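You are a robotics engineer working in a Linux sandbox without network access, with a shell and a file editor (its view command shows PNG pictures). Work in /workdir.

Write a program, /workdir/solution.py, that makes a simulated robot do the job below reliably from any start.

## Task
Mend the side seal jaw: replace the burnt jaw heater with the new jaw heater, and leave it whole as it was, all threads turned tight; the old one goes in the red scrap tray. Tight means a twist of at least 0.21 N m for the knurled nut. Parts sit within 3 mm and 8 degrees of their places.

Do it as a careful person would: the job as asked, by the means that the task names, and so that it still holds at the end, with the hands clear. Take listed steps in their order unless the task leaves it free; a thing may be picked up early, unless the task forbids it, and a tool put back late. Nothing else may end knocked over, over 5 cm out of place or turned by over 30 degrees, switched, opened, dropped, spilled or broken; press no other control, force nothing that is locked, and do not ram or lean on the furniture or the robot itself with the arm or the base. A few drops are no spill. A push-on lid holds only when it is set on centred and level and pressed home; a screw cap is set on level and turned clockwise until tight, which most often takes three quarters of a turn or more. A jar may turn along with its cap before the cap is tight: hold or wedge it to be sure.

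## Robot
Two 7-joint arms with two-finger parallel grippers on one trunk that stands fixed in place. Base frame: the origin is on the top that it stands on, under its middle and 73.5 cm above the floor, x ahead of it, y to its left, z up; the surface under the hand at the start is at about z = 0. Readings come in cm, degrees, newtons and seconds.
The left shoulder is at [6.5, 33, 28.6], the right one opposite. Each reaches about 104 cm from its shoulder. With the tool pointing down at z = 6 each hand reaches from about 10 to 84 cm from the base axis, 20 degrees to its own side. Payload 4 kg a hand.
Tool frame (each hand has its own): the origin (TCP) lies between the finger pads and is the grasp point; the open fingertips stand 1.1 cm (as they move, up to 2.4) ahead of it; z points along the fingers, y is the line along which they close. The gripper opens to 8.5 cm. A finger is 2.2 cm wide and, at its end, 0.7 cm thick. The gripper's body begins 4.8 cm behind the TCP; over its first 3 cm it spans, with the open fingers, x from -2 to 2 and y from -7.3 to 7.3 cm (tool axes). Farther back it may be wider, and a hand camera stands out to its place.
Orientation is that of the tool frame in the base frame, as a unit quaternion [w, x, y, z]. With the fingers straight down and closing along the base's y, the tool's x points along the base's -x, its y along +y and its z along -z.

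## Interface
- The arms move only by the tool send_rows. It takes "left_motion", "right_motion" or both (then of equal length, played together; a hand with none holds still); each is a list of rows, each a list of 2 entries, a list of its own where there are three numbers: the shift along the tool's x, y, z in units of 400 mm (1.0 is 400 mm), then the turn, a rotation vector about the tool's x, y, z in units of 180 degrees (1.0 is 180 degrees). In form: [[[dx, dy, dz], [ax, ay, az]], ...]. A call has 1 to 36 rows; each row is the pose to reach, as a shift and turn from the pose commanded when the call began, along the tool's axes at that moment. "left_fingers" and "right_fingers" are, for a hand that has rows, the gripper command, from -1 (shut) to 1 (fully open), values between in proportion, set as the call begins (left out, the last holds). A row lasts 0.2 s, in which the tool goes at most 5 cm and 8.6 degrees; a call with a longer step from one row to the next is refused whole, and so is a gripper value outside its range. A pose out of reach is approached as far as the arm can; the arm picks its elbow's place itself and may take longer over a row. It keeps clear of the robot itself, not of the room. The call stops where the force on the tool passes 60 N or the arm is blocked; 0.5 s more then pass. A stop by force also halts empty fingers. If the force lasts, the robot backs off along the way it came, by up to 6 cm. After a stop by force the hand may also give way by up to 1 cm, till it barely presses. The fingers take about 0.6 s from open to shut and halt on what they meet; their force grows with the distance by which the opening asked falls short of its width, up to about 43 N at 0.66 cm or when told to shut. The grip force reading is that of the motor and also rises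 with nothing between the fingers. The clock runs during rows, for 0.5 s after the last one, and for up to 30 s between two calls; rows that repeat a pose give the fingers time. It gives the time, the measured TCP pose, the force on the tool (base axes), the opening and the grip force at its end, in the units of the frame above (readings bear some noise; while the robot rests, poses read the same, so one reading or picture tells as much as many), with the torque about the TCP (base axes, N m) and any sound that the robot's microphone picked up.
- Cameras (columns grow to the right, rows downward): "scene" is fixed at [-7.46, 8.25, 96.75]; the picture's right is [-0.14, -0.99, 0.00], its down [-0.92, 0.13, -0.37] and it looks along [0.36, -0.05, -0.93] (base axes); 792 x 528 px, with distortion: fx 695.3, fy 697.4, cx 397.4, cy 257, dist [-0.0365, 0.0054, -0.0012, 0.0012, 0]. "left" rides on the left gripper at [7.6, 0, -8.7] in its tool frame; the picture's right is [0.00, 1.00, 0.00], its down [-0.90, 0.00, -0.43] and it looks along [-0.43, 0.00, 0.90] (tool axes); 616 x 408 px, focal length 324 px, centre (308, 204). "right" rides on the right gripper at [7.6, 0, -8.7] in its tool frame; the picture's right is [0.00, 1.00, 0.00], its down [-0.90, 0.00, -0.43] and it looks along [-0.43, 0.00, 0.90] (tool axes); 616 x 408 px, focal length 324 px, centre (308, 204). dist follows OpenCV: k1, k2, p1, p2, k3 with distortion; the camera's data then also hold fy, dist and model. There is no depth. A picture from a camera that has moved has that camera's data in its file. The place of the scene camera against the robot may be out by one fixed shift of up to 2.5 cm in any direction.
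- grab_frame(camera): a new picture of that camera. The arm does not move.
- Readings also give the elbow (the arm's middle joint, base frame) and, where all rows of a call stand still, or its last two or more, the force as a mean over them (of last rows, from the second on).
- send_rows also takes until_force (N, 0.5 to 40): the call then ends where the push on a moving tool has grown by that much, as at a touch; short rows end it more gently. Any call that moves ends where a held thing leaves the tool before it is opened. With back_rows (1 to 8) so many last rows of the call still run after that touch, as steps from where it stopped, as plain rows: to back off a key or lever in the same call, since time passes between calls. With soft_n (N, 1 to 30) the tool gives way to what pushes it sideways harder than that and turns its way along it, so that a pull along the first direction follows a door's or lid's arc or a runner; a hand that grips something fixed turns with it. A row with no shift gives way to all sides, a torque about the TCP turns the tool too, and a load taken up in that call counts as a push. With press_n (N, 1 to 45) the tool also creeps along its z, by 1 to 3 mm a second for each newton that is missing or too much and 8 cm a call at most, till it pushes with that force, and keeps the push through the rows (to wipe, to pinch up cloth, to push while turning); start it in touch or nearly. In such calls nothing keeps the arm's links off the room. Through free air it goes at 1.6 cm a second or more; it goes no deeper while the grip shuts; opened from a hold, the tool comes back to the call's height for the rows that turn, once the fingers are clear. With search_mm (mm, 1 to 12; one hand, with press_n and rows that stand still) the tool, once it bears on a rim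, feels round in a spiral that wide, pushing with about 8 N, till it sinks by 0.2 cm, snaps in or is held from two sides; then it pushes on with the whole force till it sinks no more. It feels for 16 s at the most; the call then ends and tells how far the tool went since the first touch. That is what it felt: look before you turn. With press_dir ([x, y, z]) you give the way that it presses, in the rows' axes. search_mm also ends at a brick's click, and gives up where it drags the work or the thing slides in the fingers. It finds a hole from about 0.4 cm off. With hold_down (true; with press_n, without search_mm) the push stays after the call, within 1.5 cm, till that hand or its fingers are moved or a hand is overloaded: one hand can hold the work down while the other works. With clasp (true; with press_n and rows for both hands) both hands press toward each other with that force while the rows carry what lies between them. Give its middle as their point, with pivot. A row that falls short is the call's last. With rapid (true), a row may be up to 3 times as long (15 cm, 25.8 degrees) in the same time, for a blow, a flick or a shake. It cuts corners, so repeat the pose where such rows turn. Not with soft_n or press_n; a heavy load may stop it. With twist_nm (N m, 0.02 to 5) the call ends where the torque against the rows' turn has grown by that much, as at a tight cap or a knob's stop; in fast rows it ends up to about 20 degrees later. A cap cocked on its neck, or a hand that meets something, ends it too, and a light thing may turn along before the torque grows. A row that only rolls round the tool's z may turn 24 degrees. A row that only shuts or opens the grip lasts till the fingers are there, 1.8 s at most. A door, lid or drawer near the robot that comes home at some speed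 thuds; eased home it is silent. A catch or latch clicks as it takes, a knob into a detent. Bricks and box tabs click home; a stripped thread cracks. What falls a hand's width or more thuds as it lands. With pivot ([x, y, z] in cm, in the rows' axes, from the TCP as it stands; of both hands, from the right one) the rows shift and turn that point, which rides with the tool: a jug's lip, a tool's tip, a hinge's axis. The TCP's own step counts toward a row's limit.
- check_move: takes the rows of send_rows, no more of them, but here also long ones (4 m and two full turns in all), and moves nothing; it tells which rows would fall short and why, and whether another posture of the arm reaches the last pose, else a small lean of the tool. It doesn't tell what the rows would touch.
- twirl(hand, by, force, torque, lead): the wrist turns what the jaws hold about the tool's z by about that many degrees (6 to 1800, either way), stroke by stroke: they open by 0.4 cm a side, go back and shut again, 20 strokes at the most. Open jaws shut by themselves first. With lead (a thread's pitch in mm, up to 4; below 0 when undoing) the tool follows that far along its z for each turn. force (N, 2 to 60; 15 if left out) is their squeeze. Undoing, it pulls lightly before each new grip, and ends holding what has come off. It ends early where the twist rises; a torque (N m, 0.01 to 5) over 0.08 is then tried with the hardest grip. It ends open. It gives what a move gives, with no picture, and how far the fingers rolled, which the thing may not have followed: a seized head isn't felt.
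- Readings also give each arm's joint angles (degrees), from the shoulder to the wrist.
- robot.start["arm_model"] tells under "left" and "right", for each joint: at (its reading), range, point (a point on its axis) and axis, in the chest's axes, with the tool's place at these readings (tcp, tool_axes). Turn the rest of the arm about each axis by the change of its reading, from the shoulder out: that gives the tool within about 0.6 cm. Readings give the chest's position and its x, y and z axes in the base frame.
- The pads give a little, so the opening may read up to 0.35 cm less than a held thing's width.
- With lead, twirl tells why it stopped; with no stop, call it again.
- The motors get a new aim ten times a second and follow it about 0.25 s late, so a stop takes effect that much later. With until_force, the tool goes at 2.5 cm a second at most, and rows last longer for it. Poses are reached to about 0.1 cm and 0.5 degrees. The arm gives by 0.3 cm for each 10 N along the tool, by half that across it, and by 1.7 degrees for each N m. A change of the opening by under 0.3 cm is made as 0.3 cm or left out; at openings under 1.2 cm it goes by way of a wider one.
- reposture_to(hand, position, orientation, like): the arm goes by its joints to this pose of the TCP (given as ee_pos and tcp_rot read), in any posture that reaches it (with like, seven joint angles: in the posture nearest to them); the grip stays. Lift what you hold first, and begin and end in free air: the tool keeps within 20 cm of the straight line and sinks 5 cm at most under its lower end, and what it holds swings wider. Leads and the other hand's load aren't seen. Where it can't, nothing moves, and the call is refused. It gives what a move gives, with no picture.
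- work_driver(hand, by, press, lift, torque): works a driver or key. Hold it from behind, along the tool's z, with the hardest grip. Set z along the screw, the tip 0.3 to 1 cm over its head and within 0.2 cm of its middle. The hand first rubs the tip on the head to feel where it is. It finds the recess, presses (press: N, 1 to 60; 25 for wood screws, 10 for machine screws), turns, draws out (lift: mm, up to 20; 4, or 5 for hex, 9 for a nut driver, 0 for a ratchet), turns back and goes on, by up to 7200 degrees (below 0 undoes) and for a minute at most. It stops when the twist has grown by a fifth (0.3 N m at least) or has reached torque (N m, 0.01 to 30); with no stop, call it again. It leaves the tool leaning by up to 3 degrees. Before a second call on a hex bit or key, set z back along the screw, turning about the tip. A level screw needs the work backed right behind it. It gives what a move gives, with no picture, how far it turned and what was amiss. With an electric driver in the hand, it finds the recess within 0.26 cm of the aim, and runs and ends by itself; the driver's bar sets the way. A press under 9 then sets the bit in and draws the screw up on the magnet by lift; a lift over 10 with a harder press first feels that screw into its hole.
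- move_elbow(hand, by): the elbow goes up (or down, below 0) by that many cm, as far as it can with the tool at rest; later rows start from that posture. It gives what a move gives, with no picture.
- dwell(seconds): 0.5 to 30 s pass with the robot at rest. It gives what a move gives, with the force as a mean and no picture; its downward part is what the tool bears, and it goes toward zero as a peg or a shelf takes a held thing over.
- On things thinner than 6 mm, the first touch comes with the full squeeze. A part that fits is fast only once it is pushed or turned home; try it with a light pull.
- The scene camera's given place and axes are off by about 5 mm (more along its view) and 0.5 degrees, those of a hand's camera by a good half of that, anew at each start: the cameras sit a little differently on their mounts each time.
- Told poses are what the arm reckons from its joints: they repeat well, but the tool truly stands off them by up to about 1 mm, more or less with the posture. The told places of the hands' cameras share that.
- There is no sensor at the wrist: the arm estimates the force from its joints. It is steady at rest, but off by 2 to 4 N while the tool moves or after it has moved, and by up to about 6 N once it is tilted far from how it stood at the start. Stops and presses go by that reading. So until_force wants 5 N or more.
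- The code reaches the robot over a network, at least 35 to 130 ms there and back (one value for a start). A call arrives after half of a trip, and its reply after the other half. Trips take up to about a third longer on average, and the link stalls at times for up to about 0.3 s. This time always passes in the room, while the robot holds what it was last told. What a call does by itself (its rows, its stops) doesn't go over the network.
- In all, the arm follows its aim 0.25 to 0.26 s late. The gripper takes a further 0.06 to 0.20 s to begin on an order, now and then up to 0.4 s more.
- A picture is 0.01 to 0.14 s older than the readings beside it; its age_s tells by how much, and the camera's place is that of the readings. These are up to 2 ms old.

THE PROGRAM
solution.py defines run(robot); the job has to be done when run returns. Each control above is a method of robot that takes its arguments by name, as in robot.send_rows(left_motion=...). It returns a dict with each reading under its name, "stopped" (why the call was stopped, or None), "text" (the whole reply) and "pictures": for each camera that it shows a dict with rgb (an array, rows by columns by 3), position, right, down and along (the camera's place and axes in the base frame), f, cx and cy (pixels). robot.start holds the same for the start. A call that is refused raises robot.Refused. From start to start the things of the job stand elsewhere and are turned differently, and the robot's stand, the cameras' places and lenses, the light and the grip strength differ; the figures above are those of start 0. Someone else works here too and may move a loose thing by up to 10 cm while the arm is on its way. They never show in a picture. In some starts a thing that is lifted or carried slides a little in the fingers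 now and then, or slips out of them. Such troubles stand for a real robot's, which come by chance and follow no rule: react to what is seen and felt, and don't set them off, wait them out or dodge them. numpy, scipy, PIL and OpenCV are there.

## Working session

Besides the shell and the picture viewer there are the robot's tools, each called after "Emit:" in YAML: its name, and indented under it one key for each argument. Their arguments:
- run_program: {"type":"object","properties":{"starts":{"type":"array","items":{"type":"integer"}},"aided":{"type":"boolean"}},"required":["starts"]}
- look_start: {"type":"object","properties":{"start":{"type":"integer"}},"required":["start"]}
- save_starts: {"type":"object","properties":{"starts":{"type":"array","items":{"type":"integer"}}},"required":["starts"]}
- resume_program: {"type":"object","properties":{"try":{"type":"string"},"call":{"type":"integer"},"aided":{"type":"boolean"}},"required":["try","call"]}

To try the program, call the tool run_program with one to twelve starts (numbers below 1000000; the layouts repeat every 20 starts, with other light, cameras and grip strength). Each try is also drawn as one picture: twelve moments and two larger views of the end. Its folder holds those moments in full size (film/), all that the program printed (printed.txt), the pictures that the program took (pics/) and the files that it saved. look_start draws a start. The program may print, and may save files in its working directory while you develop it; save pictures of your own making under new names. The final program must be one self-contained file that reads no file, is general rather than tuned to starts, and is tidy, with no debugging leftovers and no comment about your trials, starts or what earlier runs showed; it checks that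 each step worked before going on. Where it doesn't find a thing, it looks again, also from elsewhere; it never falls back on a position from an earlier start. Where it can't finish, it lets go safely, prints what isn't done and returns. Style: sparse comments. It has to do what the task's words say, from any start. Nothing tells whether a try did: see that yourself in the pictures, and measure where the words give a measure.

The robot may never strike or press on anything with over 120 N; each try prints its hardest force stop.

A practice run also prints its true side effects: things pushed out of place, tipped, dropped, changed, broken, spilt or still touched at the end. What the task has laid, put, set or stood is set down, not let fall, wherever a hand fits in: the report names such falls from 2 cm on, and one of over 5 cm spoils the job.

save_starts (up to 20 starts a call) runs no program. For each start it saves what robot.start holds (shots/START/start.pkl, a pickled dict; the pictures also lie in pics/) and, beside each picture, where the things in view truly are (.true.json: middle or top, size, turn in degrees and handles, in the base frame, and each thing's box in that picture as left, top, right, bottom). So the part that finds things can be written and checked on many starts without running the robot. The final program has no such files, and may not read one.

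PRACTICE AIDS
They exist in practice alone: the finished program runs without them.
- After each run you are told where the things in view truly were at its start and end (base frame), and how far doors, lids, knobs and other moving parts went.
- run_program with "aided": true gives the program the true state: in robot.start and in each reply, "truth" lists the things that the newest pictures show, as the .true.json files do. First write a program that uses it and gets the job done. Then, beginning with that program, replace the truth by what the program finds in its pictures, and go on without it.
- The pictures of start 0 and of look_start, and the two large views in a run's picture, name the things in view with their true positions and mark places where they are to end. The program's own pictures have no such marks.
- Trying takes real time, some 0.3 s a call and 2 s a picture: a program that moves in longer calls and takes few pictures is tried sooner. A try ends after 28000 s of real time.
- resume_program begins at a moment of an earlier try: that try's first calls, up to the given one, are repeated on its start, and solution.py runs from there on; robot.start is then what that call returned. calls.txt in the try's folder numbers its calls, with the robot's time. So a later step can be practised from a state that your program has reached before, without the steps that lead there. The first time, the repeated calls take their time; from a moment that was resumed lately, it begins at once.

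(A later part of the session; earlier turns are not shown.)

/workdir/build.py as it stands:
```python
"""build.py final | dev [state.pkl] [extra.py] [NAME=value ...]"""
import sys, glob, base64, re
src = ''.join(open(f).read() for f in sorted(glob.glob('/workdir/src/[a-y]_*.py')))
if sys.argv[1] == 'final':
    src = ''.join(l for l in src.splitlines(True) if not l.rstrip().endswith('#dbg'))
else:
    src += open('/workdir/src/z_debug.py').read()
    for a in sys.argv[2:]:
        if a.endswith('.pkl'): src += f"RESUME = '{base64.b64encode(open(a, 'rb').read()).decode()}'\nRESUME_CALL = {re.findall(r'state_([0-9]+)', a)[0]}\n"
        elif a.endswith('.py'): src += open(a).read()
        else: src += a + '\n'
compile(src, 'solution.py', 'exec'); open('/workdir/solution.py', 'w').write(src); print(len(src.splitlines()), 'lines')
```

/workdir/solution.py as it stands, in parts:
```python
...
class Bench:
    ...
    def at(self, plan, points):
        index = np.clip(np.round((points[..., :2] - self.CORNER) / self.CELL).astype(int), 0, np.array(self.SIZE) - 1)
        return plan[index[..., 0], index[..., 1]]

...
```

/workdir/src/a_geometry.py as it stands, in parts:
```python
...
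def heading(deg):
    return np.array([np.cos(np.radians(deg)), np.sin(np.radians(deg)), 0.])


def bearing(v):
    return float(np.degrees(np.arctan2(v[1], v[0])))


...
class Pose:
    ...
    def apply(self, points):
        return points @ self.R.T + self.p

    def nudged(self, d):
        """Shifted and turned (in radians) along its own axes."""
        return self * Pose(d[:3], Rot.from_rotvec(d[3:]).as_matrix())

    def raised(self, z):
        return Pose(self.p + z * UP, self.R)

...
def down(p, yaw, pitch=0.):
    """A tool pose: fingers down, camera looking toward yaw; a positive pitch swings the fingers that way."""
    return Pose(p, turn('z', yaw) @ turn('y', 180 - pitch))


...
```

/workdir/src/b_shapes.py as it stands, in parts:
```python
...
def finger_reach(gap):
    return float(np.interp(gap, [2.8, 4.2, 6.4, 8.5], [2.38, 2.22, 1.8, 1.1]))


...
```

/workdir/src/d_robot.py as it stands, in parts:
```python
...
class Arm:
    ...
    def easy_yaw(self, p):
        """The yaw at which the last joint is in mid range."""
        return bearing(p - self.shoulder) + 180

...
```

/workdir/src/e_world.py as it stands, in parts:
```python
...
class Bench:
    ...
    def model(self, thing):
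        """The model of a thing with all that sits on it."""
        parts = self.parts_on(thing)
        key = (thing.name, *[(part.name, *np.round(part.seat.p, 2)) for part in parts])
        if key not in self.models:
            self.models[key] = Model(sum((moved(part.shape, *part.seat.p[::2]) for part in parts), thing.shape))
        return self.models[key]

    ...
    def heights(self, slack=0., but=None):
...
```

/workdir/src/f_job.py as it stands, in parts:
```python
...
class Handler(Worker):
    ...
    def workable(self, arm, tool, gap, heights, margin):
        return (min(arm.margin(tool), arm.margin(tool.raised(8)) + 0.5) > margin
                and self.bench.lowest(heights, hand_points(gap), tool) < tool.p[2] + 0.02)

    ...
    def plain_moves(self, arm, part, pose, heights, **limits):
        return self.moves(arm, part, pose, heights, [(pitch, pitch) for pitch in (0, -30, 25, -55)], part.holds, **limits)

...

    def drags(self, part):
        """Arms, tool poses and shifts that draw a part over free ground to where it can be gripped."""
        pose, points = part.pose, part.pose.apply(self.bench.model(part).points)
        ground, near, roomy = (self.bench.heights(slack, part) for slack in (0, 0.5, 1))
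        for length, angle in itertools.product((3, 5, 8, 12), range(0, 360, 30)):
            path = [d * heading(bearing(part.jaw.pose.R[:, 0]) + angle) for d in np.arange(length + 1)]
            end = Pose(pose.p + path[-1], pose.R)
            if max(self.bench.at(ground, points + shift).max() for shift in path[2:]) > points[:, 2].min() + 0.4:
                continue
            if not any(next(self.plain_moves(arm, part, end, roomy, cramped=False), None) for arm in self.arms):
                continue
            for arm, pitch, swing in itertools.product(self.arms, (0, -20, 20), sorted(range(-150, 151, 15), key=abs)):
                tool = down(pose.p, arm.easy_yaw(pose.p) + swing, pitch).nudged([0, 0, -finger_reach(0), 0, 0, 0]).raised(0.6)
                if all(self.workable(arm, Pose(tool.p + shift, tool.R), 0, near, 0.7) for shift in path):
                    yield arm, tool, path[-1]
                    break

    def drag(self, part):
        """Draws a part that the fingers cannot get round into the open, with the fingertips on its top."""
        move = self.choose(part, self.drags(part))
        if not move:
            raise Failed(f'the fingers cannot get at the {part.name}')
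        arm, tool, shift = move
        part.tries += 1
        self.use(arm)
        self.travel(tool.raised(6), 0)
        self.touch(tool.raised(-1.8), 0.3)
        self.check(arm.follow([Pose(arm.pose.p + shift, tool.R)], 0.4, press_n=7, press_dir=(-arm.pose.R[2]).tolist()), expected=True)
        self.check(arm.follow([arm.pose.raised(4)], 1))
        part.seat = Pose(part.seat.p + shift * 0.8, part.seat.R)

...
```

```bash
cd /workdir && cat src/a_geometry.py src/b_shapes.py src/c_vision.py
```

```text
"""Replaces the burnt heater of the side seal jaw.

Everything is found by fitting models of the parts to the hand cameras' pictures. Lengths are in cm, angles in degrees.
"""
import contextlib
import copy
import functools
import itertools

import cv2
import numpy as np
from scipy.ndimage import maximum_filter1d
from scipy.spatial.transform import Rotation as Rot

UP = np.array([0., 0., 1.])
STILL = [[0., 0., 0.], [0., 0., 0.]]


class Failed(Exception):
    """A step did not work; the step above it may try again."""


class GiveUp(Exception):
    """The job cannot be finished."""


# ---------------------------------------------------------------- geometry

def wrap(deg, period=360.):
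    return (deg + period / 2) % period - period / 2


def ramp(x, a, b):
    return np.clip((x - a) / (b - a), 0, 1)


def turn(axis, deg):
    return Rot.from_euler(axis, deg, degrees=True).as_matrix()


def heading(deg):
    return np.array([np.cos(np.radians(deg)), np.sin(np.radians(deg)), 0.])


def bearing(v):
    return float(np.degrees(np.arctan2(v[1], v[0])))


def at_height(p, z):
    return np.array([p[0], p[1], z], float)


def apart(a, b):
    """Distance in plan."""
    return np.linalg.norm((np.asarray(a) - b)[..., :2], axis=-1)


def kept_off(p, centre, radius):
    return p + heading(bearing(p - centre)) * max(0, radius - apart(p, centre))


def disc(centre, radius, step):
    k = np.arange(-radius, radius + step / 2, step)
    grid = np.stack(np.meshgrid(k, k, [0.]), -1).reshape(-1, 3)
    return at_height(centre, 0) + grid[apart(grid, 0) <= radius]


class Pose:
    def __init__(self, p=(0, 0, 0), R=np.eye(3)):
        self.p, self.R = np.array(p, float), np.array(R, float)

    def __mul__(self, other):
        return Pose(self.p + self.R @ other.p, self.R @ other.R)

    def inverse(self):
        return Pose(-self.R.T @ self.p, self.R.T)

    def apply(self, points):
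        return points @ self.R.T + self.p

    def nudged(self, d):
        """Shifted and turned (in radians) along its own axes."""
        return self * Pose(d[:3], Rot.from_rotvec(d[3:]).as_matrix())

    def raised(self, z):
        return Pose(self.p + z * UP, self.R)

    def angle_to(self, other):
        return float(np.degrees(Rot.from_matrix(self.R.T @ other.R).magnitude()))


def flat(p, yaw):
    return Pose(p, turn('z', yaw))


def down(p, yaw, pitch=0.):
    """A tool pose: fingers down, camera looking toward yaw; a positive pitch swings the fingers that way."""
    return Pose(p, turn('z', yaw) @ turn('y', 180 - pitch))


def yaw_pitch(tool):
    yaw = bearing(tool.R[:, 1]) - 90
    return yaw, float(np.degrees(np.arctan2(tool.R[:, 2] @ heading(yaw), -tool.R[2, 2])))


# ---------------------------------------------------------------- shapes: lists of upright convex prisms (outline, bottom, top, tint)

def block(length, width, z0, z1, tint=None, x=0., y=0.):
    return [(np.array([[1, 1], [-1, 1], [-1, -1], [1, -1]]) * [length / 2, width / 2] + [x, y], z0, z1, tint)]


def rod(diameter, z0, z1, tint=None, x=0.):
    a = np.linspace(0, 2 * np.pi, 28, endpoint=False)
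    return [(np.stack([np.cos(a), np.sin(a)], 1) * diameter / 2 + [x, 0], z0, z1, tint)]


def rounded(length, width, z0, z1, tint, radius):
    a = np.radians([90 * k + d for k in range(4) for d in (0, 30, 60, 90)])
    centres = np.repeat(block(length - 2 * radius, width - 2 * radius, z0, z1)[0][0], 4, axis=0)
    return [(centres + radius * np.stack([np.cos(a), np.sin(a)], 1), z0, z1, tint)]


def holes(diameter, z0, z1, xs=(0,)):
    """The two mouths of holes that run from z0 up to z1."""
    return [prism for x in xs for prism in rod(diameter, z1, z1 + 0.005, 'hole', x) + rod(diameter, z0, z0 - 0.005, 'hole', x)]


def moved(shape, x, z):
    return [(outline + [x, 0], z0 + z, z1 + z, tint) for outline, z0, z1, tint in shape]


def corners(prism):
    outline, z0, z1, _ = prism
    return np.vstack([np.c_[outline, np.full(len(outline), z)] for z in (z0, z1)])


def heater_shape(shaft, head):
    return rod(1.2, -4.3, 1.8, shaft) + rod(1.59, 1.8, 3.64, head) + rod(0.39, 3.64, 4.33, shaft)


STUD, BORE, SOCKETS = 4.59, 2.1, (-6.75, 2.25, 6.75)
NUT = rod(2.7, -0.35, 0.8, 'steel') + rod(1.35, -0.8, -0.35, 'steel') + holes(0.66, -0.8, 0.8)
BAR = block(11.36, 2.8, -0.8, 0.8, 'brown') + holes(0.73, -0.8, 0.8, (STUD, -STUD)) + holes(0.84, -0.8, 0.8, (BORE, -BORE))
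GUARD = (block(12.4, 4.2, 1.14, 1.4, 'yellow') + holes(0.8, 1.14, 1.4, (STUD, -STUD))
         + block(12.4, 0.26, -1.4, 1.14, 'yellow', y=1.97) + block(12.4, 0.26, -1.4, 1.14, 'yellow', y=-1.97))
JAW = (block(15.86, 9.8, 0, 1.2, 'white') + block(11.2, 3.55, 1.2, 9, 'yellow') + rod(1.17, 9, 10.88, 'green')
       + [prism for x in (STUD, -STUD) for prism in rod(1.37, 9, 10.95, 'steel', x) + rod(0.54, 10.95, 14.3, 'steel', x)])
JAW_SOLID = block(16, 10, 0, 1.4) + JAW[1:]
HOLDER = block(18, 5, 0, 3.3, 'white') + holes(1.35, 0, 3.3, SOCKETS) + holes(0.75, 0, 3.3, (-2.25,))
TRAY = rounded(18.1, 12.6, 4.6, 5, 'red', 1.8) + rounded(16.2, 10.7, 5, 5.005, 'hole', 1) + rounded(17, 11.5, 0, 4.6, 'red', 1.3)
TRAY_WALLS = block(17, 11.5, 0, 0.4) + [prism for s in (1, -1) for prism in block(18.1, 1.5, 0, 5, y=5.55 * s) + block(1.5, 12.6, 0, 5, x=8.3 * s)]


def finger_reach(gap):
    return float(np.interp(gap, [2.8, 4.2, 6.4, 8.5], [2.38, 2.22, 1.8, 1.1]))


def hand_outline(gap):
    """What the hand covers in its own camera's picture."""
    tip, shape = finger_reach(gap), block(4, 15, -7, -5.3)
    for s in (1, -1):
        shape += block(2.3, 1.4, -6, tip + 0.1, y=s * (gap / 2 + 0.65)) + block(3, 2, -6, tip - 3.3, y=s * (gap / 2 + 1.1))
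        shape += block(2.6, 6, -6, tip - 4, y=s * (gap / 2 + 3.3))
    return shape


def hand_points(gap):
    """Points all over the fingers, the gripper, its camera and the wrist, in the tool frame."""
    tip, side = finger_reach(gap), gap / 2
    boxes = [(-1.1, 1.1, side, side + 0.75, tip - 3.7, tip), (-1.1, 1.1, -side - 0.75, -side, tip - 3.7, tip),
             (-1.8, 1.8, -side - 3, side + 3, -4.8, tip - 3.7), (-2, 2, -7.3, 7.3, -10, -4.8),
             (4, 10.2, -2.6, 2.6, -12.5, -7.4), (-4, 4, -4, 4, -15, -7.8), (-4.7, 4.7, -4.7, 4.7, -34, -15)]
    grids = [np.meshgrid(*[np.linspace(a, b, int((b - a) / 2) + 2) for a, b in np.reshape(box, (3, 2))]) for box in boxes]
    return np.vstack([np.stack(grid, -1).reshape(-1, 3) for grid in grids])


class Model:
    """Points along the edges of a shape, each with the two faces that meet there."""

    def __init__(self, shape):
        self.shape, self.planes, rows = shape, [], []
        for index, (outline, z0, z1, tint) in enumerate(shape):
            feet = np.c_[outline, np.zeros(len(outline))]
            sides = np.roll(feet, -1, 0) - feet
            normals = np.cross(sides, UP) / np.linalg.norm(sides, axis=1)[:, None]
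            if tint != 'hole':
                self.planes.append((np.vstack([normals, UP, -UP]), np.r_[(normals * feet).sum(1), z1, -z0]))
            for k, (foot, side, normal) in enumerate(zip(feet, sides, normals)):
                if tint == 'hole':
                    edges = [(foot + z1 * UP, side, *[np.sign(z1 - z0) * UP] * 2)]
                else:
                    edges = [(foot + z1 * UP, side, normal, UP), (foot + z0 * UP, side, normal, -UP),
                             (foot + z0 * UP, (z1 - z0) * UP, normal, normals[k - 1])]
                for start, span, a, b in edges:
                    length = np.linalg.norm(span)
                    n = int(length / 0.3 + 0.987)
                    along = (np.arange(n)[:, None] + 0.5) / n
                    rows.append(np.c_[start + along * span, np.tile(np.r_[span / length, a, b, length / n, index], (n, 1))])
        rows = np.vstack(rows)
        p, a, b = rows[:, :3], rows[:, 6:9] * 0.02, rows[:, 9:12] * 0.02
        flush = (self.contains(p + a - b) | self.contains(p - a + b)) & ~self.contains(p + a + b) & ((a * b).sum(1) < 1e-4)
        rows = rows[~flush]
        self.points, self.tangents, self.faces = rows[:, :3], rows[:, 3:6], (rows[:, 6:9], rows[:, 9:12])
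        self.length, self.owner = rows[:, 12], rows[:, 13].astype(int)
        self.tints = np.array([prism[3] for prism in shape])[self.owner]
        self.crease = ((self.faces[0] * self.faces[1]).sum(1) < 0.7) | (self.tints == 'hole')

    def prisms(self, tint):
        return [prism for prism in self.shape if prism[3] == tint]

    def contains(self, points):
        return np.any([(points @ normals.T < offsets).all(1) for normals, offsets in self.planes], 0)

    def hides(self, points, eye):
        """Which of the points the shape hides from the eye; all in the shape's own frame."""
        hidden, rays = np.zeros(len(points), bool), eye - points
        for normals, offsets in self.planes:
            inside, rate = offsets - 0.03 - points @ normals.T, rays @ normals.T
            t = inside / np.where(np.abs(rate) < 1e-9, 1e-9, rate)
            hidden |= np.where(rate < 0, t, 0).max(1) < np.where(rate < 0, 1, t).min(1)
        return hidden

    def in_sight(self, eye):
        a, b = (((eye - self.points) * face).sum(1) > 0 for face in self.faces)
        index = np.flatnonzero((a ^ b) | (a & b & self.crease))
        return index[~self.hides(self.points[index], eye)]

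    def probes(self, eye, depth, count=120):
        """Pairs of points just inside and outside the edges that may form the outline, and their tints."""
        index = np.union1d(self.in_sight(eye), np.flatnonzero(self.crease))
        index = index[self.tints[index] != 'hole']
        length = np.cumsum(self.length[index])
        index = index[np.searchsorted(length, (np.arange(count) + 0.5) / count * length[-1])]
        out = self.faces[0][index] + self.faces[1][index]
        out *= depth / np.linalg.norm(out, axis=1)[:, None]
        return self.points[index] - out, self.points[index] + out, self.tints[index]


# ---------------------------------------------------------------- vision

ON_TABLE = (1, 1, 0.001, 0.01, 0.01, 5)
ANYHOW = (1, 1, 0.7, 6, 6, 6)


def sample(image, uv, border=0.):
    if uv.shape[1] > 30000:
        return np.hstack([sample(image, part, border) for part in np.array_split(uv, 2, axis=1)])
    return cv2.remap(image, uv.astype(np.float32), None, cv2.INTER_LINEAR, borderMode=cv2.BORDER_CONSTANT, borderValue=border)


def grown(mask, by):
    return cv2.dilate(mask, cv2.getStructuringElement(cv2.MORPH_ELLIPSE, (2 * by + 1, 2 * by + 1)))


class View:
    """A picture from a hand camera, sorted into colours, with the hand masked out."""

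    def __init__(self, picture, tool, gap, mount):
        rgb = np.ascontiguousarray(picture['rgb'])
        self.f, self.centre = picture['f'], np.array([picture['cx'], picture['cy']]) - 0.5
        if picture.get('dist') is not None:
            ideal = np.array([[self.f, 0, self.centre[0]], [0, self.f, self.centre[1]], [0, 0, 1]])
            real = ideal.copy()
            real[1, 1] = picture.get('fy', self.f)
            rgb = cv2.undistort(rgb, real, np.array(picture['dist']), None, ideal)
        self.rgb = cv2.GaussianBlur(rgb.astype(np.float32), (0, 0), 0.8)
        self.slopes = [cv2.Sobel(self.rgb, -1, dx, 1 - dx, scale=1 / 8) for dx in (1, 0)]
        self.told = Pose(picture['position'], np.array([picture[k] for k in ('right', 'down', 'along')]).T)
        self.camera = self.told * mount
        self.clear = 1 - self.outline(hand_outline(gap), tool)
        self.blockers, self.explained = [], np.zeros_like(self.clear)
        self.sort_colours()

    def sort_colours(self):
        r, g, b = np.moveaxis(self.rgb, 2, 0)
        self.light = light = r + g + b + 20
        red, blue = (r - g) / light, (b - g) / light
        bluish = (blue - red > 0.04) & (blue > 0.015) & (self.clear > 0)
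        usual = [np.median(c[bluish]) for c in (blue - red, blue, light)] if bluish.any() else (0.1, 0.06, 400)
        table = ramp(np.minimum((blue - red) / usual[0], blue / usual[1]), 0.3, 0.6)
        around = cv2.blur(light * table, (41, 41)) / (cv2.blur(table, (41, 41)) + 1e-3)
        self.thing = thing = 1 - table * ramp(np.abs(np.log((np.abs(around) + 30) / (light + 30))), 0.4, 0.2)
        tints = dict(yellow=ramp(-blue - 0.5 * red, 0, 0.05) * ramp(red, -0.08, -0.03), red=ramp(red, 0.12, 0.22),
                     brown=ramp(red + 0.6 * blue, 0.02, 0.05) * ramp(red, 0.3, 0.2), green=ramp(-red, 0.08, 0.15) * thing)
        tints['steel'] = thing * (1 - np.max(list(tints.values()), 0))
        tints['white'] = tints['steel'] * ramp(light / usual[2], 0.8, 1.2)
        tints['dark'] = thing * ramp(light / usual[2], 0.8, 0.5) * (1 - tints['red'])
        self.tints = tints

    def shade(self, tint):
        return (self.thing * (1 + self.tints[tint]) / 2).astype(np.float32)

    def despite(self, known):
        """A copy in which known things (model, solid, pose) hide what is behind them, and their edges and colours count for nothing."""
        view, expected = copy.copy(self), np.zeros_like(self.thing)
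        view.blockers, view.explained = [(solid, pose.inverse()) for _, solid, pose in known], np.zeros_like(self.clear)
        for model, _, pose in known:
            index = model.in_sight(pose.inverse().apply(self.camera.p))
            half = model.tangents[index] * model.length[index, None] / 2
            ends = np.stack([self.pixels(pose.apply(model.points[index] + s * half)) for s in (1, -1)], 1)
            cv2.polylines(view.explained, np.round(ends).astype(np.int32), False, 1, 3)
            for tint in set(model.tints) - {'hole'}:
                expected = np.maximum(expected, grown(self.outline(model.prisms(tint), pose), 2) * self.tints[tint])
        busy = (np.linalg.norm(np.concatenate(self.slopes, 2), axis=2) > 7) & (grown(view.explained, 2) == 0)
        busy = cv2.morphologyEx(busy.astype(np.uint8), cv2.MORPH_CLOSE, np.ones((17, 17), np.uint8))
        view.thing = self.thing * (1 - np.maximum(expected, view.explained) * (1 - busy))
        return view

    def hidden(self, points):
        return np.any([np.zeros(len(points), bool)] + [solid.hides(back.apply(points), back.apply(self.camera.p)) for solid, back in self.blockers], 0)

    def pixels(self, points):
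        q = self.camera.inverse().apply(points)
        return q[..., :2] / np.maximum(q[..., 2:], 0.5) * self.f + self.centre

    def outline(self, shape, pose):
        mask = np.zeros(self.rgb.shape[:2], np.uint8)
        for prism in shape:
            cv2.fillConvexPoly(mask, cv2.convexHull(np.round(self.pixels(pose.apply(corners(prism)))).astype(np.int32)), 1)
        return mask

    def hide(self, shape, pose):
        self.clear &= 1 - grown(self.outline(shape, pose), 2)

    def edges(self, model, pose, reach):
        """For each edge point in sight: its offset in pixels to the best edge near it, and how that offset changes with the pose."""
        index = model.in_sight(pose.inverse().apply(self.camera.p))
        seen_from = self.camera.inverse() * pose
        q = seen_from.apply(model.points[index])
        uv = q[:, :2] / np.maximum(q[:, 2:], 0.5) * self.f + self.centre
        h, w = self.clear.shape
        ok = (q[:, 2] > 2) & (np.abs(uv - [w / 2, h / 2]) < [w / 2 - 4, h / 2 - 4]).all(1)
        pixel = tuple(np.round(uv[ok, ::-1]).astype(int).T)
        ok[ok] = (self.clear[pixel] > self.explained[pixel]) & ~self.hidden(pose.apply(model.points[index[ok]]))
        index, q, uv = index[ok], q[ok], uv[ok]
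        if len(index) == 0:
            return None
        t = model.tangents[index] @ seen_from.R.T
        t = t[:, :2] - q[:, :2] / q[:, 2:] * t[:, 2:]
        size = np.linalg.norm(t, axis=1)
        t /= size[:, None] + 1e-9
        n = t[:, ::-1] * [1, -1]
        steps = np.arange(-reach - 1, reach + 1.1, 0.5)
        gx, gy = (sample(g, uv[:, None] + steps[:, None] * n[:, None]) for g in self.slopes)
        across, along = (np.linalg.norm(gx * d[:, None, None, 0] + gy * d[:, None, None, 1], axis=2) for d in (n, t))
        middle = across[:, 1:-1]
        peak = (middle >= across[:, :-2]) & (middle > across[:, 2:]) & (middle > 2 * along[:, 1:-1]) & (middle > 4)
        worth = peak * np.minimum(middle, 25) ** 0.5 * np.exp(-0.7 * (steps[1:-1] / reach) ** 2)
        k, rows = worth.argmax(1) + 1, np.arange(len(index))
        a, b, c = (across[rows, k + j] for j in (-1, 0, 1))
        offset = np.where(worth.max(1) > 0, steps[k] + 0.25 * (a - c) / np.minimum(a - 2 * b + c, -1e-6), 99.)
        pull = np.c_[n, -(n * q[:, :2]).sum(1) / q[:, 2]] * self.f / q[:, 2:]
        local = pull @ seen_from.R
        weight = np.minimum(model.length[index] * size * self.f / q[:, 2], 6) / 6
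        return dict(index=index, offset=offset, weight=weight, trust=weight * np.minimum(b / 15, 1),
                    uv=uv,  #dbg
                    change=np.c_[local, np.cross(model.points[index], local), -pull, -np.cross(q, pull)])

    def evidence(self, model, pose, owners=None):
        """How much of the model's edges is in sight, and the share of that with an edge on it in the picture."""
        found = self.edges(model, pose, 1.5)
        if found is None:
            return 0., 0.
        weight = found['weight'] if owners is None else found['weight'] * np.isin(model.owner[found['index']], owners)
        return weight.sum(), float((weight * (np.abs(found['offset']) < 1.2)).sum() / (weight.sum() + 2))

    def support(self, model, pose, owners=None):
        return self.evidence(model, pose, owners)[1]

    def contrast(self, model, pose):
        """How much better the model's colours fit inside its silhouette than around it."""
        whole = self.outline(model.shape, pose)
        seen, ring = (whole & self.clear) > 0, (grown(whole, 4) > grown(whole, 1)) & (self.clear > 0)
        inside, around = np.zeros(seen.sum()), np.zeros(ring.sum())
        for tint in set(model.tints) - {'hole'}:
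            part, shade = self.outline(model.prisms(tint), pose), self.shade(tint)
            inside = np.maximum(inside, part[seen] * shade[seen])
            around = np.maximum(around, grown(part, 4)[ring] * shade[ring])
        return float(inside.sum() / (len(inside) + 10) - around.sum() / (len(around) + 10))


def sweep(model, rest, views, places, yaws, step, count=3):
    """The poses, among the rest pose at all places and yaws, whose outline best fits the colours."""
    inner, outer, tints = model.probes(rest.inverse().apply(100 * UP), min(0.9 * step + 0.1, 0.6))
    scores = np.zeros((len(yaws), len(places)))
    for view in views if len(places) else ():
        seen = np.flatnonzero(sample(view.thing * view.clear, view.pixels(places + rest.p)[None])[0] > 0.4)
        seen = seen[~view.hidden(places[seen] + rest.p)]
        for tint in set(tints) if len(seen) else ():
            image = np.where(view.clear, view.shade(tint), np.float32('nan'))
            for row, yaw in zip(scores, yaws):
                pose = flat([0, 0, 0], yaw) * rest
                a, b = (sample(image, view.pixels(places[seen, None] + pose.apply(p[tints == tint])), np.nan) for p in (inner, outer))
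                row[seen] += np.nansum(a - b, axis=1)
    found = []
    while len(found) < count and scores.max(initial=0) > 3:
        j, k = np.unravel_index(scores.argmax(), scores.shape)
        found.append(flat(places[k], yaws[j]) * rest)
        scores[np.ix_(np.abs(wrap(yaws - yaws[j])) < 45, apart(places, places[k]) < 4 * step)] = 0
    return found


def fit(model, pose, views, freedom, reaches=(10, 6, 4, 2, 2), axes=np.eye(3), mount_freedom=(1e-5,) * 6):
    """Moves the pose, and perhaps the camera on its mount, till the model's edges lie on those in the pictures.

    A freedom gives the expected spread of the shifts along and the turns about the axes.
    """
    spread = np.r_[freedom, mount_freedom] * np.tile([1, 1, 1, np.pi / 180, np.pi / 180, np.pi / 180], 2)
    basis = np.eye(12)
    basis[:3, :3] = basis[3:6, 3:6] = axes.T @ pose.R
    prior = basis.T @ np.diag(spread ** -2) @ basis
    total, start, cameras = np.zeros(12), pose, [view.camera for view in views]
    for reach in reaches:
        found = [e for e in (view.edges(model, pose, reach) for view in views) if e]
        if not found:
            break
        J, offset, trust = (np.concatenate([e[key] for e in found]) for key in ('change', 'offset', 'trust'))
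        step = np.zeros(12)
        for scale in (1.5, 1, 0.7, 0.5, 0.5):
            w = trust * np.maximum(1 - ((offset - J @ step) / (scale * reach + 0.3)) ** 2, 0) ** 2 * (offset < 90)
            step = np.linalg.solve(J.T @ (J * w[:, None]) + prior, J.T @ (w * offset) - prior @ total)
        total += step
        pose = start.nudged(total[:6])
        for view, camera in zip(views, cameras):
            view.camera = camera.nudged(total[6:])
    return pose


def rating(model, pose, views):
    amounts, shares = np.array([view.evidence(model, pose) for view in views]).T
    contrasts = np.array([view.contrast(model, pose) if amount else 0 for view, amount in zip(views, amounts)])
    return float(amounts @ (0.65 * shares + 0.35 * contrasts) / (amounts.sum() + 1e-6))


def best_fit(model, guesses, views, freedom, jump=0., **options):
    """The best of the fits from all guesses, tried again from a jump away; with its rating."""
    best = (None, -1.)
    for _ in range(3):
        before = best[1]
        for guess in guesses:
            pose = fit(model, guess, views, freedom, **options)
            best = max(best, (pose, rating(model, pose, views)), key=lambda found: found[1])
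        if not jump or best[1] < max(before + 0.03, 0.2):
            break
        yaw = bearing(best[0].R[:, 0])
        guesses = [Pose(best[0].p + jump * heading(yaw + d), best[0].R) for d in (0, 90, 180, 270)]
    return best


def leaning_fit(model, pose, views):
    """The best fit at any lean, tried again and again from poses around the best so far."""
    best, rng = best_fit(model, [pose], views, ANYHOW), np.random.default_rng(0)
    for attempt in range(14):
        if best[1] > 0.72 and attempt > 1:
            break
        guesses = [best[0].nudged(rng.normal(size=6) * np.repeat([0.7, 0.35], 3) * spread) for spread in (0.4, 0.4, 0.7, 0.7, 1, 1)]
        best = max(best, best_fit(model, guesses, views, ANYHOW), key=lambda found: found[1])
    return best
```

```bash
cd /workdir && cat src/d_robot.py src/e_world.py src/z_debug.py; cat dev/x_inject.py; cat dev/t28.py; cat dev/t27.py
```

```text
# ---------------------------------------------------------------- the robot

class Link:
    """Passes calls on to the robot, keeps the newest readings and limits how long the job may go on."""

    def __init__(self, robot):
        self.robot, self.state, self.calls = robot, dict(robot.start), 0
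        self.max_clock, self.max_calls = self.state['clock'] + 3000., 2500

    def call(self, name, **args):
        self.calls += 1
        if self.calls > self.max_calls or self.state['clock'] > self.max_clock:
            raise GiveUp('it is taking too long')
        try:
            reply = getattr(self.robot, name)(**args)
        except self.robot.Refused as why:
            raise Failed(f'refused: {why}') from None
        self.state.update(reply)
        trace(self, name, args, reply)  #dbg
        return reply


class Arm:
    UPPER, FORE, WRIST = 42.08, 31.43, 30.95

    def __init__(self, link, side):
        self.link, self.side, self.mount, self.used = link, side, Pose(), False
        self.sign = 1 if side == 'left' else -1
        self.shoulder = np.array([6., 33. * self.sign, 28.6])

    def reading(self, name):
        return self.link.state[f'{self.side}_{name}']

    @property
    def pose(self):
        return Pose(self.reading('ee_pos'), Rot.from_quat(np.roll(self.reading('tcp_rot'), -1)).as_matrix())

    @property
    def gap(self):
        return self.reading('finger_gap')

    @property
    def wound_up(self):
        """Whether the shoulder's joints have wandered toward their limits."""
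        return np.abs(self.reading('joint angles'))[[0, 2]].max() > 130

    def posture(self, tool):
        """Joint angles with the elbow up, and the distance from shoulder to wrist."""
        w = tool.p - self.WRIST * tool.R[:, 2] - self.shoulder
        d = np.linalg.norm(w)
        q4 = np.arccos(np.clip((d * d - self.UPPER ** 2 - self.FORE ** 2) / (2 * self.UPPER * self.FORE), -1, 1))
        q2 = np.arccos(w[2] / d) - np.arctan2(self.FORE * np.sin(q4), self.UPPER + self.FORE * np.cos(q4))
        q1, q2, q4 = bearing(w), np.degrees(q2), np.degrees(q4)
        M = (turn('z', q1) @ turn('y', q2 + q4)).T @ tool.R @ np.diag([-1., -1., 1.])
        q5, q6, q7 = bearing(M[:, 2]), np.degrees(np.arccos(np.clip(M[2, 2], -1, 1))), bearing([-M[2, 0], M[2, 1]])
        return np.array([-self.sign * q1, q2, 0., q4, self.sign * q5, q6, self.sign * q7]), d

    def margin(self, tool):
        """How far a pose lies inside the arm's reach, roughly in cm."""
        q, d = self.posture(tool)
        return min(d - 24.8, 73. - d, (112 - q[5]) / 4, (q[5] - 4) / 2, (165 - abs(q[6])) / 6, (130 - abs(q[4])) / 6)

    def easy_yaw(self, p):
        """The yaw at which the last joint is in mid range."""
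        return bearing(p - self.shoulder) + 180

    def ease(self, p):
        return self.margin(down(p, self.easy_yaw(p)))

    def stations(self):
        """High places from which the arm sees its side of the bench."""
        return [at_height(self.shoulder + radius * heading(self.sign * angle), 36) for radius, angle in ((42, -25), (56, -25), (56, 10), (42, 25))]

    def view(self):
        picture = self.link.call('grab_frame', camera=self.side)['pictures'][self.side]
        return View(picture, self.pose, self.gap, self.mount)

    def send(self, rows, gap=None, **options):
        """Plays rows of shifts and turns; returns why it stopped, if it did."""
        rows = [[[float(v) / 40 for v in shift], [float(v) / 180 for v in twist]] for shift, twist in rows]
        if gap is not None:
            options[f'{self.side}_fingers'] = float(np.clip(gap / 4.25 - 1, -1, 1))
        return self.link.call('send_rows', **{f'{self.side}_motion': rows}, **options)['stopped']

    def follow(self, poses, step=3., gap=None, **options):
        """Goes through the poses along straight lines."""
        rows = []
        for a, b in zip([self.pose] + poses, poses):
            twist = Rot.from_matrix(a.R.T @ b.R).as_rotvec()
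            n = int(max(np.linalg.norm(b.p - a.p) / step, a.angle_to(b) / 7.8)) + 1
            rows += [a.nudged(np.r_[a.R.T @ (b.p - a.p), twist] * t) for t in np.arange(1, n + 1) / n]
        for k in range(0, len(rows), 36):
            steps = [self.pose.inverse() * row for row in rows[k:k + 36]]
            stop = self.send([(s.p, Rot.from_matrix(s.R).as_rotvec(degrees=True)) for s in steps], gap, **options)
            if stop:
                return stop
        return None

    def route(self, goal):
        """Poses from here to the goal that keep off the shoulder and the trunk and turn the way that the last joint allows."""
        ends = (self.pose, goal)
        (yaw0, pitch0), (yaw1, pitch1) = map(yaw_pitch, ends)
        a, b = wrap(yaw0 - self.easy_yaw(ends[0].p)), wrap(yaw1 - self.easy_yaw(goal.p))
        swing = abs(wrap(self.easy_yaw(goal.p) - self.easy_yaw(ends[0].p)))
        n = int(max(apart(goal.p, ends[0].p) / 2.8, np.hypot(abs(b - a) + swing, pitch1 - pitch0) / 7.5)) + 1
        poses = []
        for t in np.arange(n + 1) / n:
            p = ends[0].p + (goal.p - ends[0].p) * t
            for centre, radius in ((self.shoulder, 28), (0, 17)):
                p = kept_off(p, centre, min(radius, *(apart(end.p, centre) for end in ends)))
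            poses.append(down(p, self.easy_yaw(p) + a + (b - a) * t, pitch0 + (pitch1 - pitch0) * t))
        return poses

    def repose(self, tool):
        self.link.call('reposture_to', hand=self.side, position=[float(v) for v in tool.p],
                       orientation=[float(v) for v in np.roll(Rot.from_matrix(tool.R).as_quat(), 1)],
                       like=[float(v) for v in self.posture(tool)[0]])

    def fingers(self, gap):
        return self.send([STILL], gap)

    def roll(self, deg, sink=0., gap=None):
        """Turns about the tool's axis, clockwise seen from above; the fingers move first."""
        n = int(abs(deg) / 23.5) + 1
        return self.send([STILL] + [([0, 0, sink * t], [0, 0, deg * t]) for t in np.arange(1, n + 1) / n], gap)


# ---------------------------------------------------------------- what is known about the bench

class Thing:
    """Its seat is its pose on its base, which is another thing or an arm; with no base, in the robot's frame."""
    round, rests, turns = False, (np.eye(3),), (0,)

    def __init__(self, name, shape, solid=None):
        self.name, self.shape, self.solid = name, shape, Model(solid or shape)
        self.base, self.seat, self.level, self.lost = None, None, True, False

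    @property
    def pose(self):
        return self.seat if self.base is None else self.base.pose * self.seat

    def seats(self):
        return []

    def resting(self, R):
        """The pose in which it lies on the table at the origin, turned by R."""
        return Pose(-min((corners(prism) @ R[2]).min() for prism in self.shape) * UP, R)


class Part(Thing):
    """A thing to handle. Its axis is the long one, or the one it is round about; holds are places along that.

    Home is its pose on the jaw; on the way there it first meets the jaw entry cm higher up.
    """

    def __init__(self, name, shape, axis, holds, rests, jaw, home, entry):
        super().__init__(name, shape)
        self.axis, self.round, self.holds, self.rests = axis, axis == 2, holds, rests
        self.base, self.seat, self.jaw, self.home, self.entry = jaw, home, jaw, home, entry
        self.other_seats, self.jammed, self.fell, self.tries = [], False, False, 0

    @property
    def berth(self):
        return self.home

    def seats(self):
        return [(self.jaw, self.berth)] + self.other_seats

    def turns_needed(self, pose):
        """Quarter turns from this pose to upright."""
        if pose.R[2, 2] > 0.7:
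            return 0
        return 1 if (abs(pose.R[2, self.axis]) < 0.7) == self.round else 2


class Nut(Part):
    """It takes so many strokes of the wrist over the length of the thread; engaged counts those that it is on by."""
    STROKES, THREAD = 15, 0.6
    engaged = STROKES

    @property
    def berth(self):
        return self.home.raised(self.THREAD * (1 - self.engaged / self.STROKES))


class Bench:
    """A plan of the bench: where bare table has been seen, where something unknown stands, and how high the known things are."""
    CELL, CORNER, SIZE, TALL = 0.5, np.array([-30., -85.]), (280, 360), 27.

    def __init__(self, things):
        self.things, self.models = things, {}
        self.cells = np.concatenate([np.moveaxis(np.indices(self.SIZE), 0, -1) * self.CELL + self.CORNER, np.zeros(self.SIZE + (1,))], -1)
        self.bare, self.covered = np.zeros(self.SIZE, np.uint8), np.zeros(self.SIZE, np.uint8)
        self.robot = (apart(self.cells, 0) < 9) | (apart(np.abs(self.cells), np.array([6, 33, 0])) < 7.5)

    def parts_on(self, base):
        return [thing for thing in self.things if thing.base is base]

    def model(self, thing):
        """The model of a thing with all that sits on it."""
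        parts = self.parts_on(thing)
        key = (thing.name, *[(part.name, *np.round(part.seat.p, 2)) for part in parts])
        if key not in self.models:
            self.models[key] = Model(sum((moved(part.shape, *part.seat.p[::2]) for part in parts), thing.shape))
        return self.models[key]

    def prisms_of(self, part):
        """Which prisms are the part's in the model of its base."""
        if part.base is None:
            return None
        before = itertools.takewhile(lambda other: other is not part, self.parts_on(part.base))
        return len(part.base.shape) + sum(len(other.shape) for other in before) + np.arange(len(part.shape))

    def standing(self, but=None):
        return [thing for thing in self.things if but not in (thing, thing.base or thing) and not thing.lost and not isinstance(thing.base, Arm)]

    def known(self, but=None):
        return [(self.model(thing) if thing.base is None else thing.solid, thing.solid, thing.pose) for thing in self.standing(but)]

    def absorb(self, view):
        known = np.zeros_like(view.clear)
        for thing in self.standing():
            known |= view.outline(thing.shape, thing.pose)
        uv, usable = view.pixels(self.cells), 1 - grown(known | 1 - view.clear, 8)
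        self.bare |= sample(view.clear * (1 - view.thing), uv) > 0.8
        self.covered |= sample(usable * view.thing * (view.tints['green'] < 0.7), uv) > 0.8

    def at(self, plan, points):
        index = np.clip(np.round((points[..., :2] - self.CORNER) / self.CELL).astype(int), 0, np.array(self.SIZE) - 1)
        return plan[index[..., 0], index[..., 1]]

    def heights(self, slack=0., but=None):
        unknown = cv2.morphologyEx(self.covered & 1 - self.bare, cv2.MORPH_CLOSE, np.ones((5, 5), np.uint8))
        plan = np.maximum(cv2.morphologyEx(unknown, cv2.MORPH_OPEN, np.ones((9, 9), np.uint8)), self.robot).astype(np.float32) * self.TALL
        for thing in self.standing(but):
            for prism in thing.solid.shape:
                points, mask = thing.pose.apply(corners(prism)), np.zeros(self.SIZE, np.uint8)
                hull = cv2.convexHull(np.round((points[:, 1::-1] - self.CORNER[::-1]) / self.CELL * 16).astype(np.int32))
                plan = np.maximum(plan, cv2.fillConvexPoly(mask, hull, 1, shift=4) * np.float32(points[:, 2].max()))
        return grown(plan, int(round(slack / self.CELL)))

    def lowest(self, heights, points, tool):
        """The least height of the TCP at which these points of the tool frame clear the heights."""
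        points = tool.apply(points)
        return float((self.at(heights, points) - points[:, 2]).max() + tool.p[2])

    def room(self):
        """How far each cell is from anything but bare table."""
        bare = cv2.morphologyEx(self.bare, cv2.MORPH_CLOSE, np.ones((7, 7), np.uint8)) & (self.heights() == 0) & (self.cells[..., 0] > 6)
        return cv2.distanceTransform(bare, cv2.DIST_L2, 5) * self.CELL

    def places(self, thing, centre, radius, step):
        """Points on which a thing could lie."""
        points = disc(centre, radius, step)
        if isinstance(thing, Part):
            table = cv2.erode(cv2.morphologyEx(self.bare, cv2.MORPH_CLOSE, np.ones((51, 51), np.uint8)), np.ones((7, 7), np.uint8))
            points = points[(self.at(table, points) > 0) & (points[:, 0] > 2)]
            points[:, 2] = self.at(self.heights(but=thing), points)
        return points[points[:, 2] < 14]

    def fits_in(self, part, pose):
        """Whether a part could be there without sinking into the table or into another thing."""
        points = pose.raised(0.3).apply(self.model(part).points)
        sunk = [points[:, 2] < -0.1] + [thing.solid.contains(thing.pose.inverse().apply(points)) for thing in self.standing(part)]
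        return np.any(sunk, 0).mean() < 0.15




import base64, pickle, traceback, time, zlib
LOG = None; TRUTH = {}; JOB = []; RESUME = None; INJECT = []; COUNT = {}
NAMES = {'jaw': 'side seal jaw', 'first nut': 'knurled nut', 'second nut': 'knurled nut', 'burnt heater': 'burnt jaw heater', 'new heater': 'jaw heater', 'sound heater': 'jaw heater'}
def log(*a):
    global LOG
    if LOG is None: LOG = open('log.txt', 'w')
    print(*a, file=LOG, flush=True)
def trace(link, name, args, reply):
    if reply.get('truth') is not None and name == 'grab_frame': TRUTH['now'] = reply['truth']
    if not JOB: return
    arm = JOB[0].arm
    if name == 'grab_frame':
        pic = reply['pictures'][args['camera']]; a = [a for a in JOB[0].arms if a.side == args['camera']][0]
        VIEWS.append(dict(call=link.calls, side=a.side, p=a.pose.p.tolist(), R=a.pose.R.tolist(), gap=a.gap, truth=reply.get('truth'), mount=[a.mount.p.tolist(), a.mount.R.tolist()], step=COUNT.get('step'),
                          **{k: np.array(v).tolist() for k, v in pic.items() if k != 'rgb'}))
        import json; json.dump(VIEWS, open('views.json', 'w'))
    rows = args.get(arm.side + '_motion')
    if rows and len(rows) == 8 and not reply['stopped'] and abs(rows[-1][1][2]) > 0.7: return
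    log(f"  {link.calls} t{link.state['clock']} {name} {arm.side[0]} n{len(rows) if rows else ''} {arm.pose.p.tolist()} yp{np.round(yaw_pitch(arm.pose)).tolist()} g{arm.gap} F{arm.reading('ft_force')} J{np.round(arm.reading('joint angles')).astype(int).tolist()}",
        *[k for k in ('until_force', 'search_mm') if k in args], (reply.get('stopped') or '')[:150], reply.get('heard') or '', f'view {len(VIEWS) - 1}' if name == 'grab_frame' else '')
VIEWS = []
def note(tag, thing, pose, score=0., view=None, model=None):
    if pose is None: return log(tag, thing.name, None)
    c = [t for t in TRUTH.get('now') or [] if t['name'] == NAMES.get(thing.name, thing.name) and 'centre' in t]; e = ''
    if c:
        t = min(c, key=lambda t: np.linalg.norm(t['centre'] - pose.p)); d = pose.p - t['centre']
        if not isinstance(thing, Part): d[2] = 0
        e = f"err {np.round(d, 2).tolist()} tilt {t['tilt']}" + ('' if thing.round else f" dyaw {wrap(bearing(pose.R[:, 0]) - t['yaw'], 180):.1f}") + (' BIG' if np.linalg.norm(d) > 0.3 else '')
    log(tag, thing.name, np.round(pose.p, 2).tolist(), f'u {np.round(pose.R[:, 2], 2).tolist()} score {score:.2f}', f'sup {view.support(model, pose):.2f}' if view else '', e)
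def dump(job, name):
    link = job.link; models = job.bench.models; cells = job.bench.cells; job.link = None; job.bench.models = {}; job.bench.cells = None
    for a in job.arms: a.link = None
    open(name, 'wb').write(zlib.compress(pickle.dumps(freeze(job))))
    job.link, job.bench.models, job.bench.cells = link, models, cells
    for a in job.arms: a.link = link
def pk(p): return None if p is None else (p.p.tolist(), p.R.tolist())
def freeze(job):
    T = {t.name: dict(base=t.base and getattr(t.base, 'name', None) or t.base and t.base.side, seat=pk(t.seat), level=t.level, lost=t.lost, home=pk(getattr(t, 'home', None)), engaged=getattr(t, 'engaged', 0), dark=t.shape[0][3] == 'dark') for t in job.bench.things}
    return dict(things=T, used=[a.side for a in job.arms if a.used], arms=[(a.side, pk(a.mount)) for a in job.arms], arm=job.arm.side, bare=job.bench.bare.tobytes(), covered=job.bench.covered.tobytes(), step=COUNT.get('step'))
def thaw(job, s):
    by = {a.side: a for a in job.arms}; by.update({t.name: t for t in job.bench.things})
    job.arms = [by[side] for side, _ in s['arms']]; job.arm = by[s['arm']]
    for side, m in s['arms']: by[side].mount = Pose(*m); by[side].used = side in s.get('used', [s['arms'][0][0]])
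    for n, d in s['things'].items():
        t = by[n]; t.base = by.get(d['base']); t.seat = Pose(*d['seat']); t.level, t.lost = d['level'], d['lost']
        if d['home']: t.home, t.engaged = Pose(*d['home']), d['engaged']
        if d['dark']: t.shape = heater_shape('dark', 'dark')
    for k in ('bare', 'covered'): setattr(job.bench, k, np.frombuffer(s[k], np.uint8).reshape(Bench.SIZE).copy())
def oops(job, why):
    log('OOPS', why, 'call', job.link.calls); log(''.join(traceback.format_exc().splitlines(True)[-14:])); job.jaw.seat and dump(job, f'state_{job.link.calls}.pkl')
def mark(job, todo):
    COUNT['step'] = todo[0][0]; log('STEP', todo[0][0], 'call', job.link.calls, 't', job.link.state['clock'])
    if job.jaw.seat: dump(job, f'state_{job.link.calls}.pkl')
def begin(job, todo):
    JOB.append(job); job.link.max_clock = job.link.state['clock'] + MAX_CLOCK
    if RESUME:
        s = pickle.loads(zlib.decompress(base64.b64decode(RESUME))); thaw(job, s); job.link.calls = RESUME_CALL
        todo = todo[[n for n, _ in todo].index(s['step']):]
    if 'experiment' in globals(): return experiment(job, todo)
    return todo[:STEPS]
MAX_CLOCK, STEPS = 1700, 99
CARRY = dict(part=None, left=None, count={}); PLAN = {}
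_send = Arm.send
def send(arm, rows, gap=None, **options):
    '''Practice only: opens the fingers after a planned length of the nth carry of a part.'''
    part = JOB[0].held if JOB else None
    if part is not CARRY['part']:
        CARRY['part'], CARRY['left'] = part, None
        if part:
            n = CARRY['count'][part.name] = CARRY['count'].get(part.name, 0) + 1; CARRY['left'] = PLAN.get((part.name, n))
    if part and CARRY['left'] is not None and not options and gap is None:
        P = np.array([[0, 0, 0]] + [r[0] for r in rows], float); way = np.cumsum(np.linalg.norm(np.diff(P, axis=0), axis=1))
        if way[-1] >= CARRY['left']:
            k = int(np.searchsorted(way, CARRY['left'])); CARRY['left'] = None
            stop = _send(arm, rows[:k + 1])
            if stop: return stop
            log('INJECT', part.name, np.round(part.pose.p, 1).tolist()); _send(arm, [STILL] * 2, arm.gap + 0.6); _send(arm, [STILL], 0)
            return 'the held thing left the tool (injected)'
        CARRY['left'] -= way[-1]
    return _send(arm, rows, gap, **options)
Arm.send = send
def seeded(job): return np.random.default_rng(int(abs(sum(job.link.state['left_ee_pos']) * 1e3 + sum(job.link.state['right_ee_pos']) * 1e5 + job.link.robot.start['pictures']['left']['rgb'].sum())))

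MAX_CLOCK = 2400
def experiment(job, todo):
    rng = seeded(job); parts = [*job.nuts, job.guard, job.bar, job.burnt, job.new]
    for k in rng.choice(6, 2, replace=False):
        part = parts[k]; nth = 1 if k > 3 else int(rng.integers(1, 3))
        PLAN[(part.name, nth)] = rng.uniform(10, 60) if k > 3 else rng.uniform(6, 24)
    log('PLAN', PLAN); print('PLAN', PLAN)
    return todo
exec(open('/workdir/dev/t27.py').read().split('print(np.round')[0])
pose, points = part.pose, part.pose.apply(job.bench.model(part).points)
ground, near, roomy = (job.bench.heights(s, part) for s in (0, 0.5, 1))
for t in job.bench.things: print(t.name, np.round(job.jaw.pose.inverse().apply(t.pose.p),1))
for angle in range(180,361,15):
    out=[]
    for length in (3,4,5,6,8,10,12):
        path = [d * heading(bearing(part.jaw.pose.R[:, 0]) + angle) for d in np.arange(length + 1)]; end = Pose(pose.p + path[-1], pose.R)
        free=max(job.bench.at(ground, points + shift).max() for shift in path[2:]) <= points[:, 2].min() + 0.4
        g=[any(next(job.plain_moves(arm, part, end, h, cramped=c), None) for arm in job.arms) for h,c in ((roomy,False),(near,False),(near,True))]
        out.append(('F' if free else '-')+''.join('g' if x else '.' for x in g))
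    print(angle,*out)
"""moves for a saved state: t27.py state.pkl part"""
import sys, time, glob, re, pickle, zlib; sys.path.insert(0,'/workdir/dev'); import vw, cv2, numpy as np, types
G=vw.code(); globals().update({k:v for k,v in G.items() if not k.startswith('__') and k not in ('time',)}); G['note']=lambda *a:0
job=Mender(types.SimpleNamespace(start=dict(clock=0))); thaw(job,pickle.loads(zlib.decompress(open(sys.argv[1],'rb').read()))); part=[p for p in job.bench.things if p.name==sys.argv[2]][0]
print(np.round(job.jaw.pose.inverse().apply(part.pose.p),1), np.round(part.pose.R,2), part.level)
for slack,arm in itertools.product((0.5,0),job.arms):
    t0=time.time(); h=job.bench.heights(slack,part); M=list(job.plain_moves(arm,part,part.pose,h)); print(slack,arm.side,len(M),[(np.round(m[0].p,1).tolist(),np.round(yaw_pitch(m[0])).tolist(),round(m[1],1)) for m in M[:2]],f'{time.time()-t0:.1f}s')
if len(sys.argv)>3:
  h=job.bench.heights(0,part)
  for pitch in (0,-30,25,-55,45):
    for tool in job.grasps(job.arms[0],part,part.pose,pitch,part.holds,[0]):
        P=hand_points(job.width(part,tool.inverse()*part.pose)+1.2); W=tool.apply(P); need=job.bench.at(h,W)-W[:,2]; k=need.argmax()
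        print(np.round(job.jaw.pose.inverse().apply(tool.p),1),np.round(yaw_pitch(tool)),[float(round(a.margin(tool),1)) for a in job.arms],round(need[k],1),np.round(P[k],1),np.round(job.jaw.pose.inverse().apply(W[k]),1))
t0=time.time(); print([(a.side,np.round(t.p,1),np.round(yaw_pitch(t)),np.round(s,1)) for a,t,s in itertools.islice(job.drags(part),3)],time.time()-t0)
```

```bash
cd /workdir && python3 - <<'E'
p='src/f_job.py'; s=open(p).read()
a=s.index('    def drags(self, part):'); b=s.index('    def drag(self, part):')
s=s[:a]+'''    def drags(self, part):
        """Arms, tool poses and shifts that draw a part over free ground to where it can be gripped."""
        pose, points = part.pose, part.pose.apply(self.bench.model(part).points)
        ground, near, roomy = (self.bench.heights(slack, part) for slack in (0, 0.5, 1))
        for cramped, length, angle in itertools.product((False, True), (3, 4, 6, 9, 12), range(0, 360, 15)):
            path = [d * heading(bearing(part.jaw.pose.R[:, 0]) + angle) for d in np.arange(length + 1)]
            if max(self.bench.at(ground, points + shift).max() for shift in path[2:]) > points[:, 2].min() + 0.4:
                continue
            end = Pose(pose.p + path[-1], pose.R)
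            if not any(next(self.plain_moves(arm, part, end, near if cramped else roomy, cramped=cramped), None) for arm in self.arms):
                continue
            for arm, pitch, swing in itertools.product(self.arms, (0, -20, 20), sorted(range(-150, 151, 15), key=abs)):
                tool = down(pose.p, arm.easy_yaw(pose.p) + swing, pitch).nudged([0, 0, -finger_reach(0), 0, 0, 0]).raised(0.6)
                if all(self.workable(arm, Pose(tool.p + shift, tool.R), 0, near, 0.7) for shift in path):
                    yield arm, tool, path[-1]
                    break

'''+s[b:]
open(p,'w').write(s)
E
python3 build.py dev && python3 dev/t27.py runs/016_start9/state_218.pkl "terminal bar"; ls runs/016_start9; cat runs/016_start9/printed.txt | head -20
```

```text
1544 lines
[-1.3 -6.3  1.4] [[ 0.76 -0.    0.65]
 [ 0.65  0.   -0.76]
 [-0.    1.    0.  ]] True
0.5 right 0 [] 0.3s
0.5 left 0 [] 0.3s
0 right 0 [] 0.3s
0 left 0 [] 0.3s
[('right', array([26.1, 10.7,  4.4]), array([-205.,    0.]), array([2.7, 1.4, 0. ])), ('right', array([26.1, 10.7,  4.4]), array([-205.,    0.]), array([3.5, 1.9, 0. ]))] 4.1375744342803955
calls.txt
film
film.png
log.txt
pics
printed.txt
solution.py
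state_112.pkl
state_126.pkl
state_137.pkl
state_154.pkl
state_157.pkl
state_167.pkl
state_17.pkl
state_198.pkl
state_218.pkl
state_221.pkl
state_232.pkl
state_241.pkl
state_249.pkl
state_258.pkl
state_266.pkl
state_275.pkl
state_285.pkl
state_64.pkl
state_8.pkl
views.json
PLAN {('terminal bar', 1): 7.785848755866483, ('burnt heater', 1): 24.39061679817124}
the terminal bar slipped out of the fingers; trying again
the burnt heater slipped out of the fingers; trying again
the fingers cannot get at the terminal bar; trying again
the fingers cannot get at the terminal bar; trying again
the fingers cannot get at the terminal bar; trying again
the fingers cannot get at the terminal bar; trying again
the fingers cannot get at the terminal bar; trying again
the fingers cannot get at the terminal bar; trying again
the fingers cannot get at the terminal bar; trying again
the fingers cannot get at the terminal bar; trying again
Stopped: it fails again and again. Not done: fit the terminal bar; fit the heat guard; fit the first nut; fit the second nut.
```

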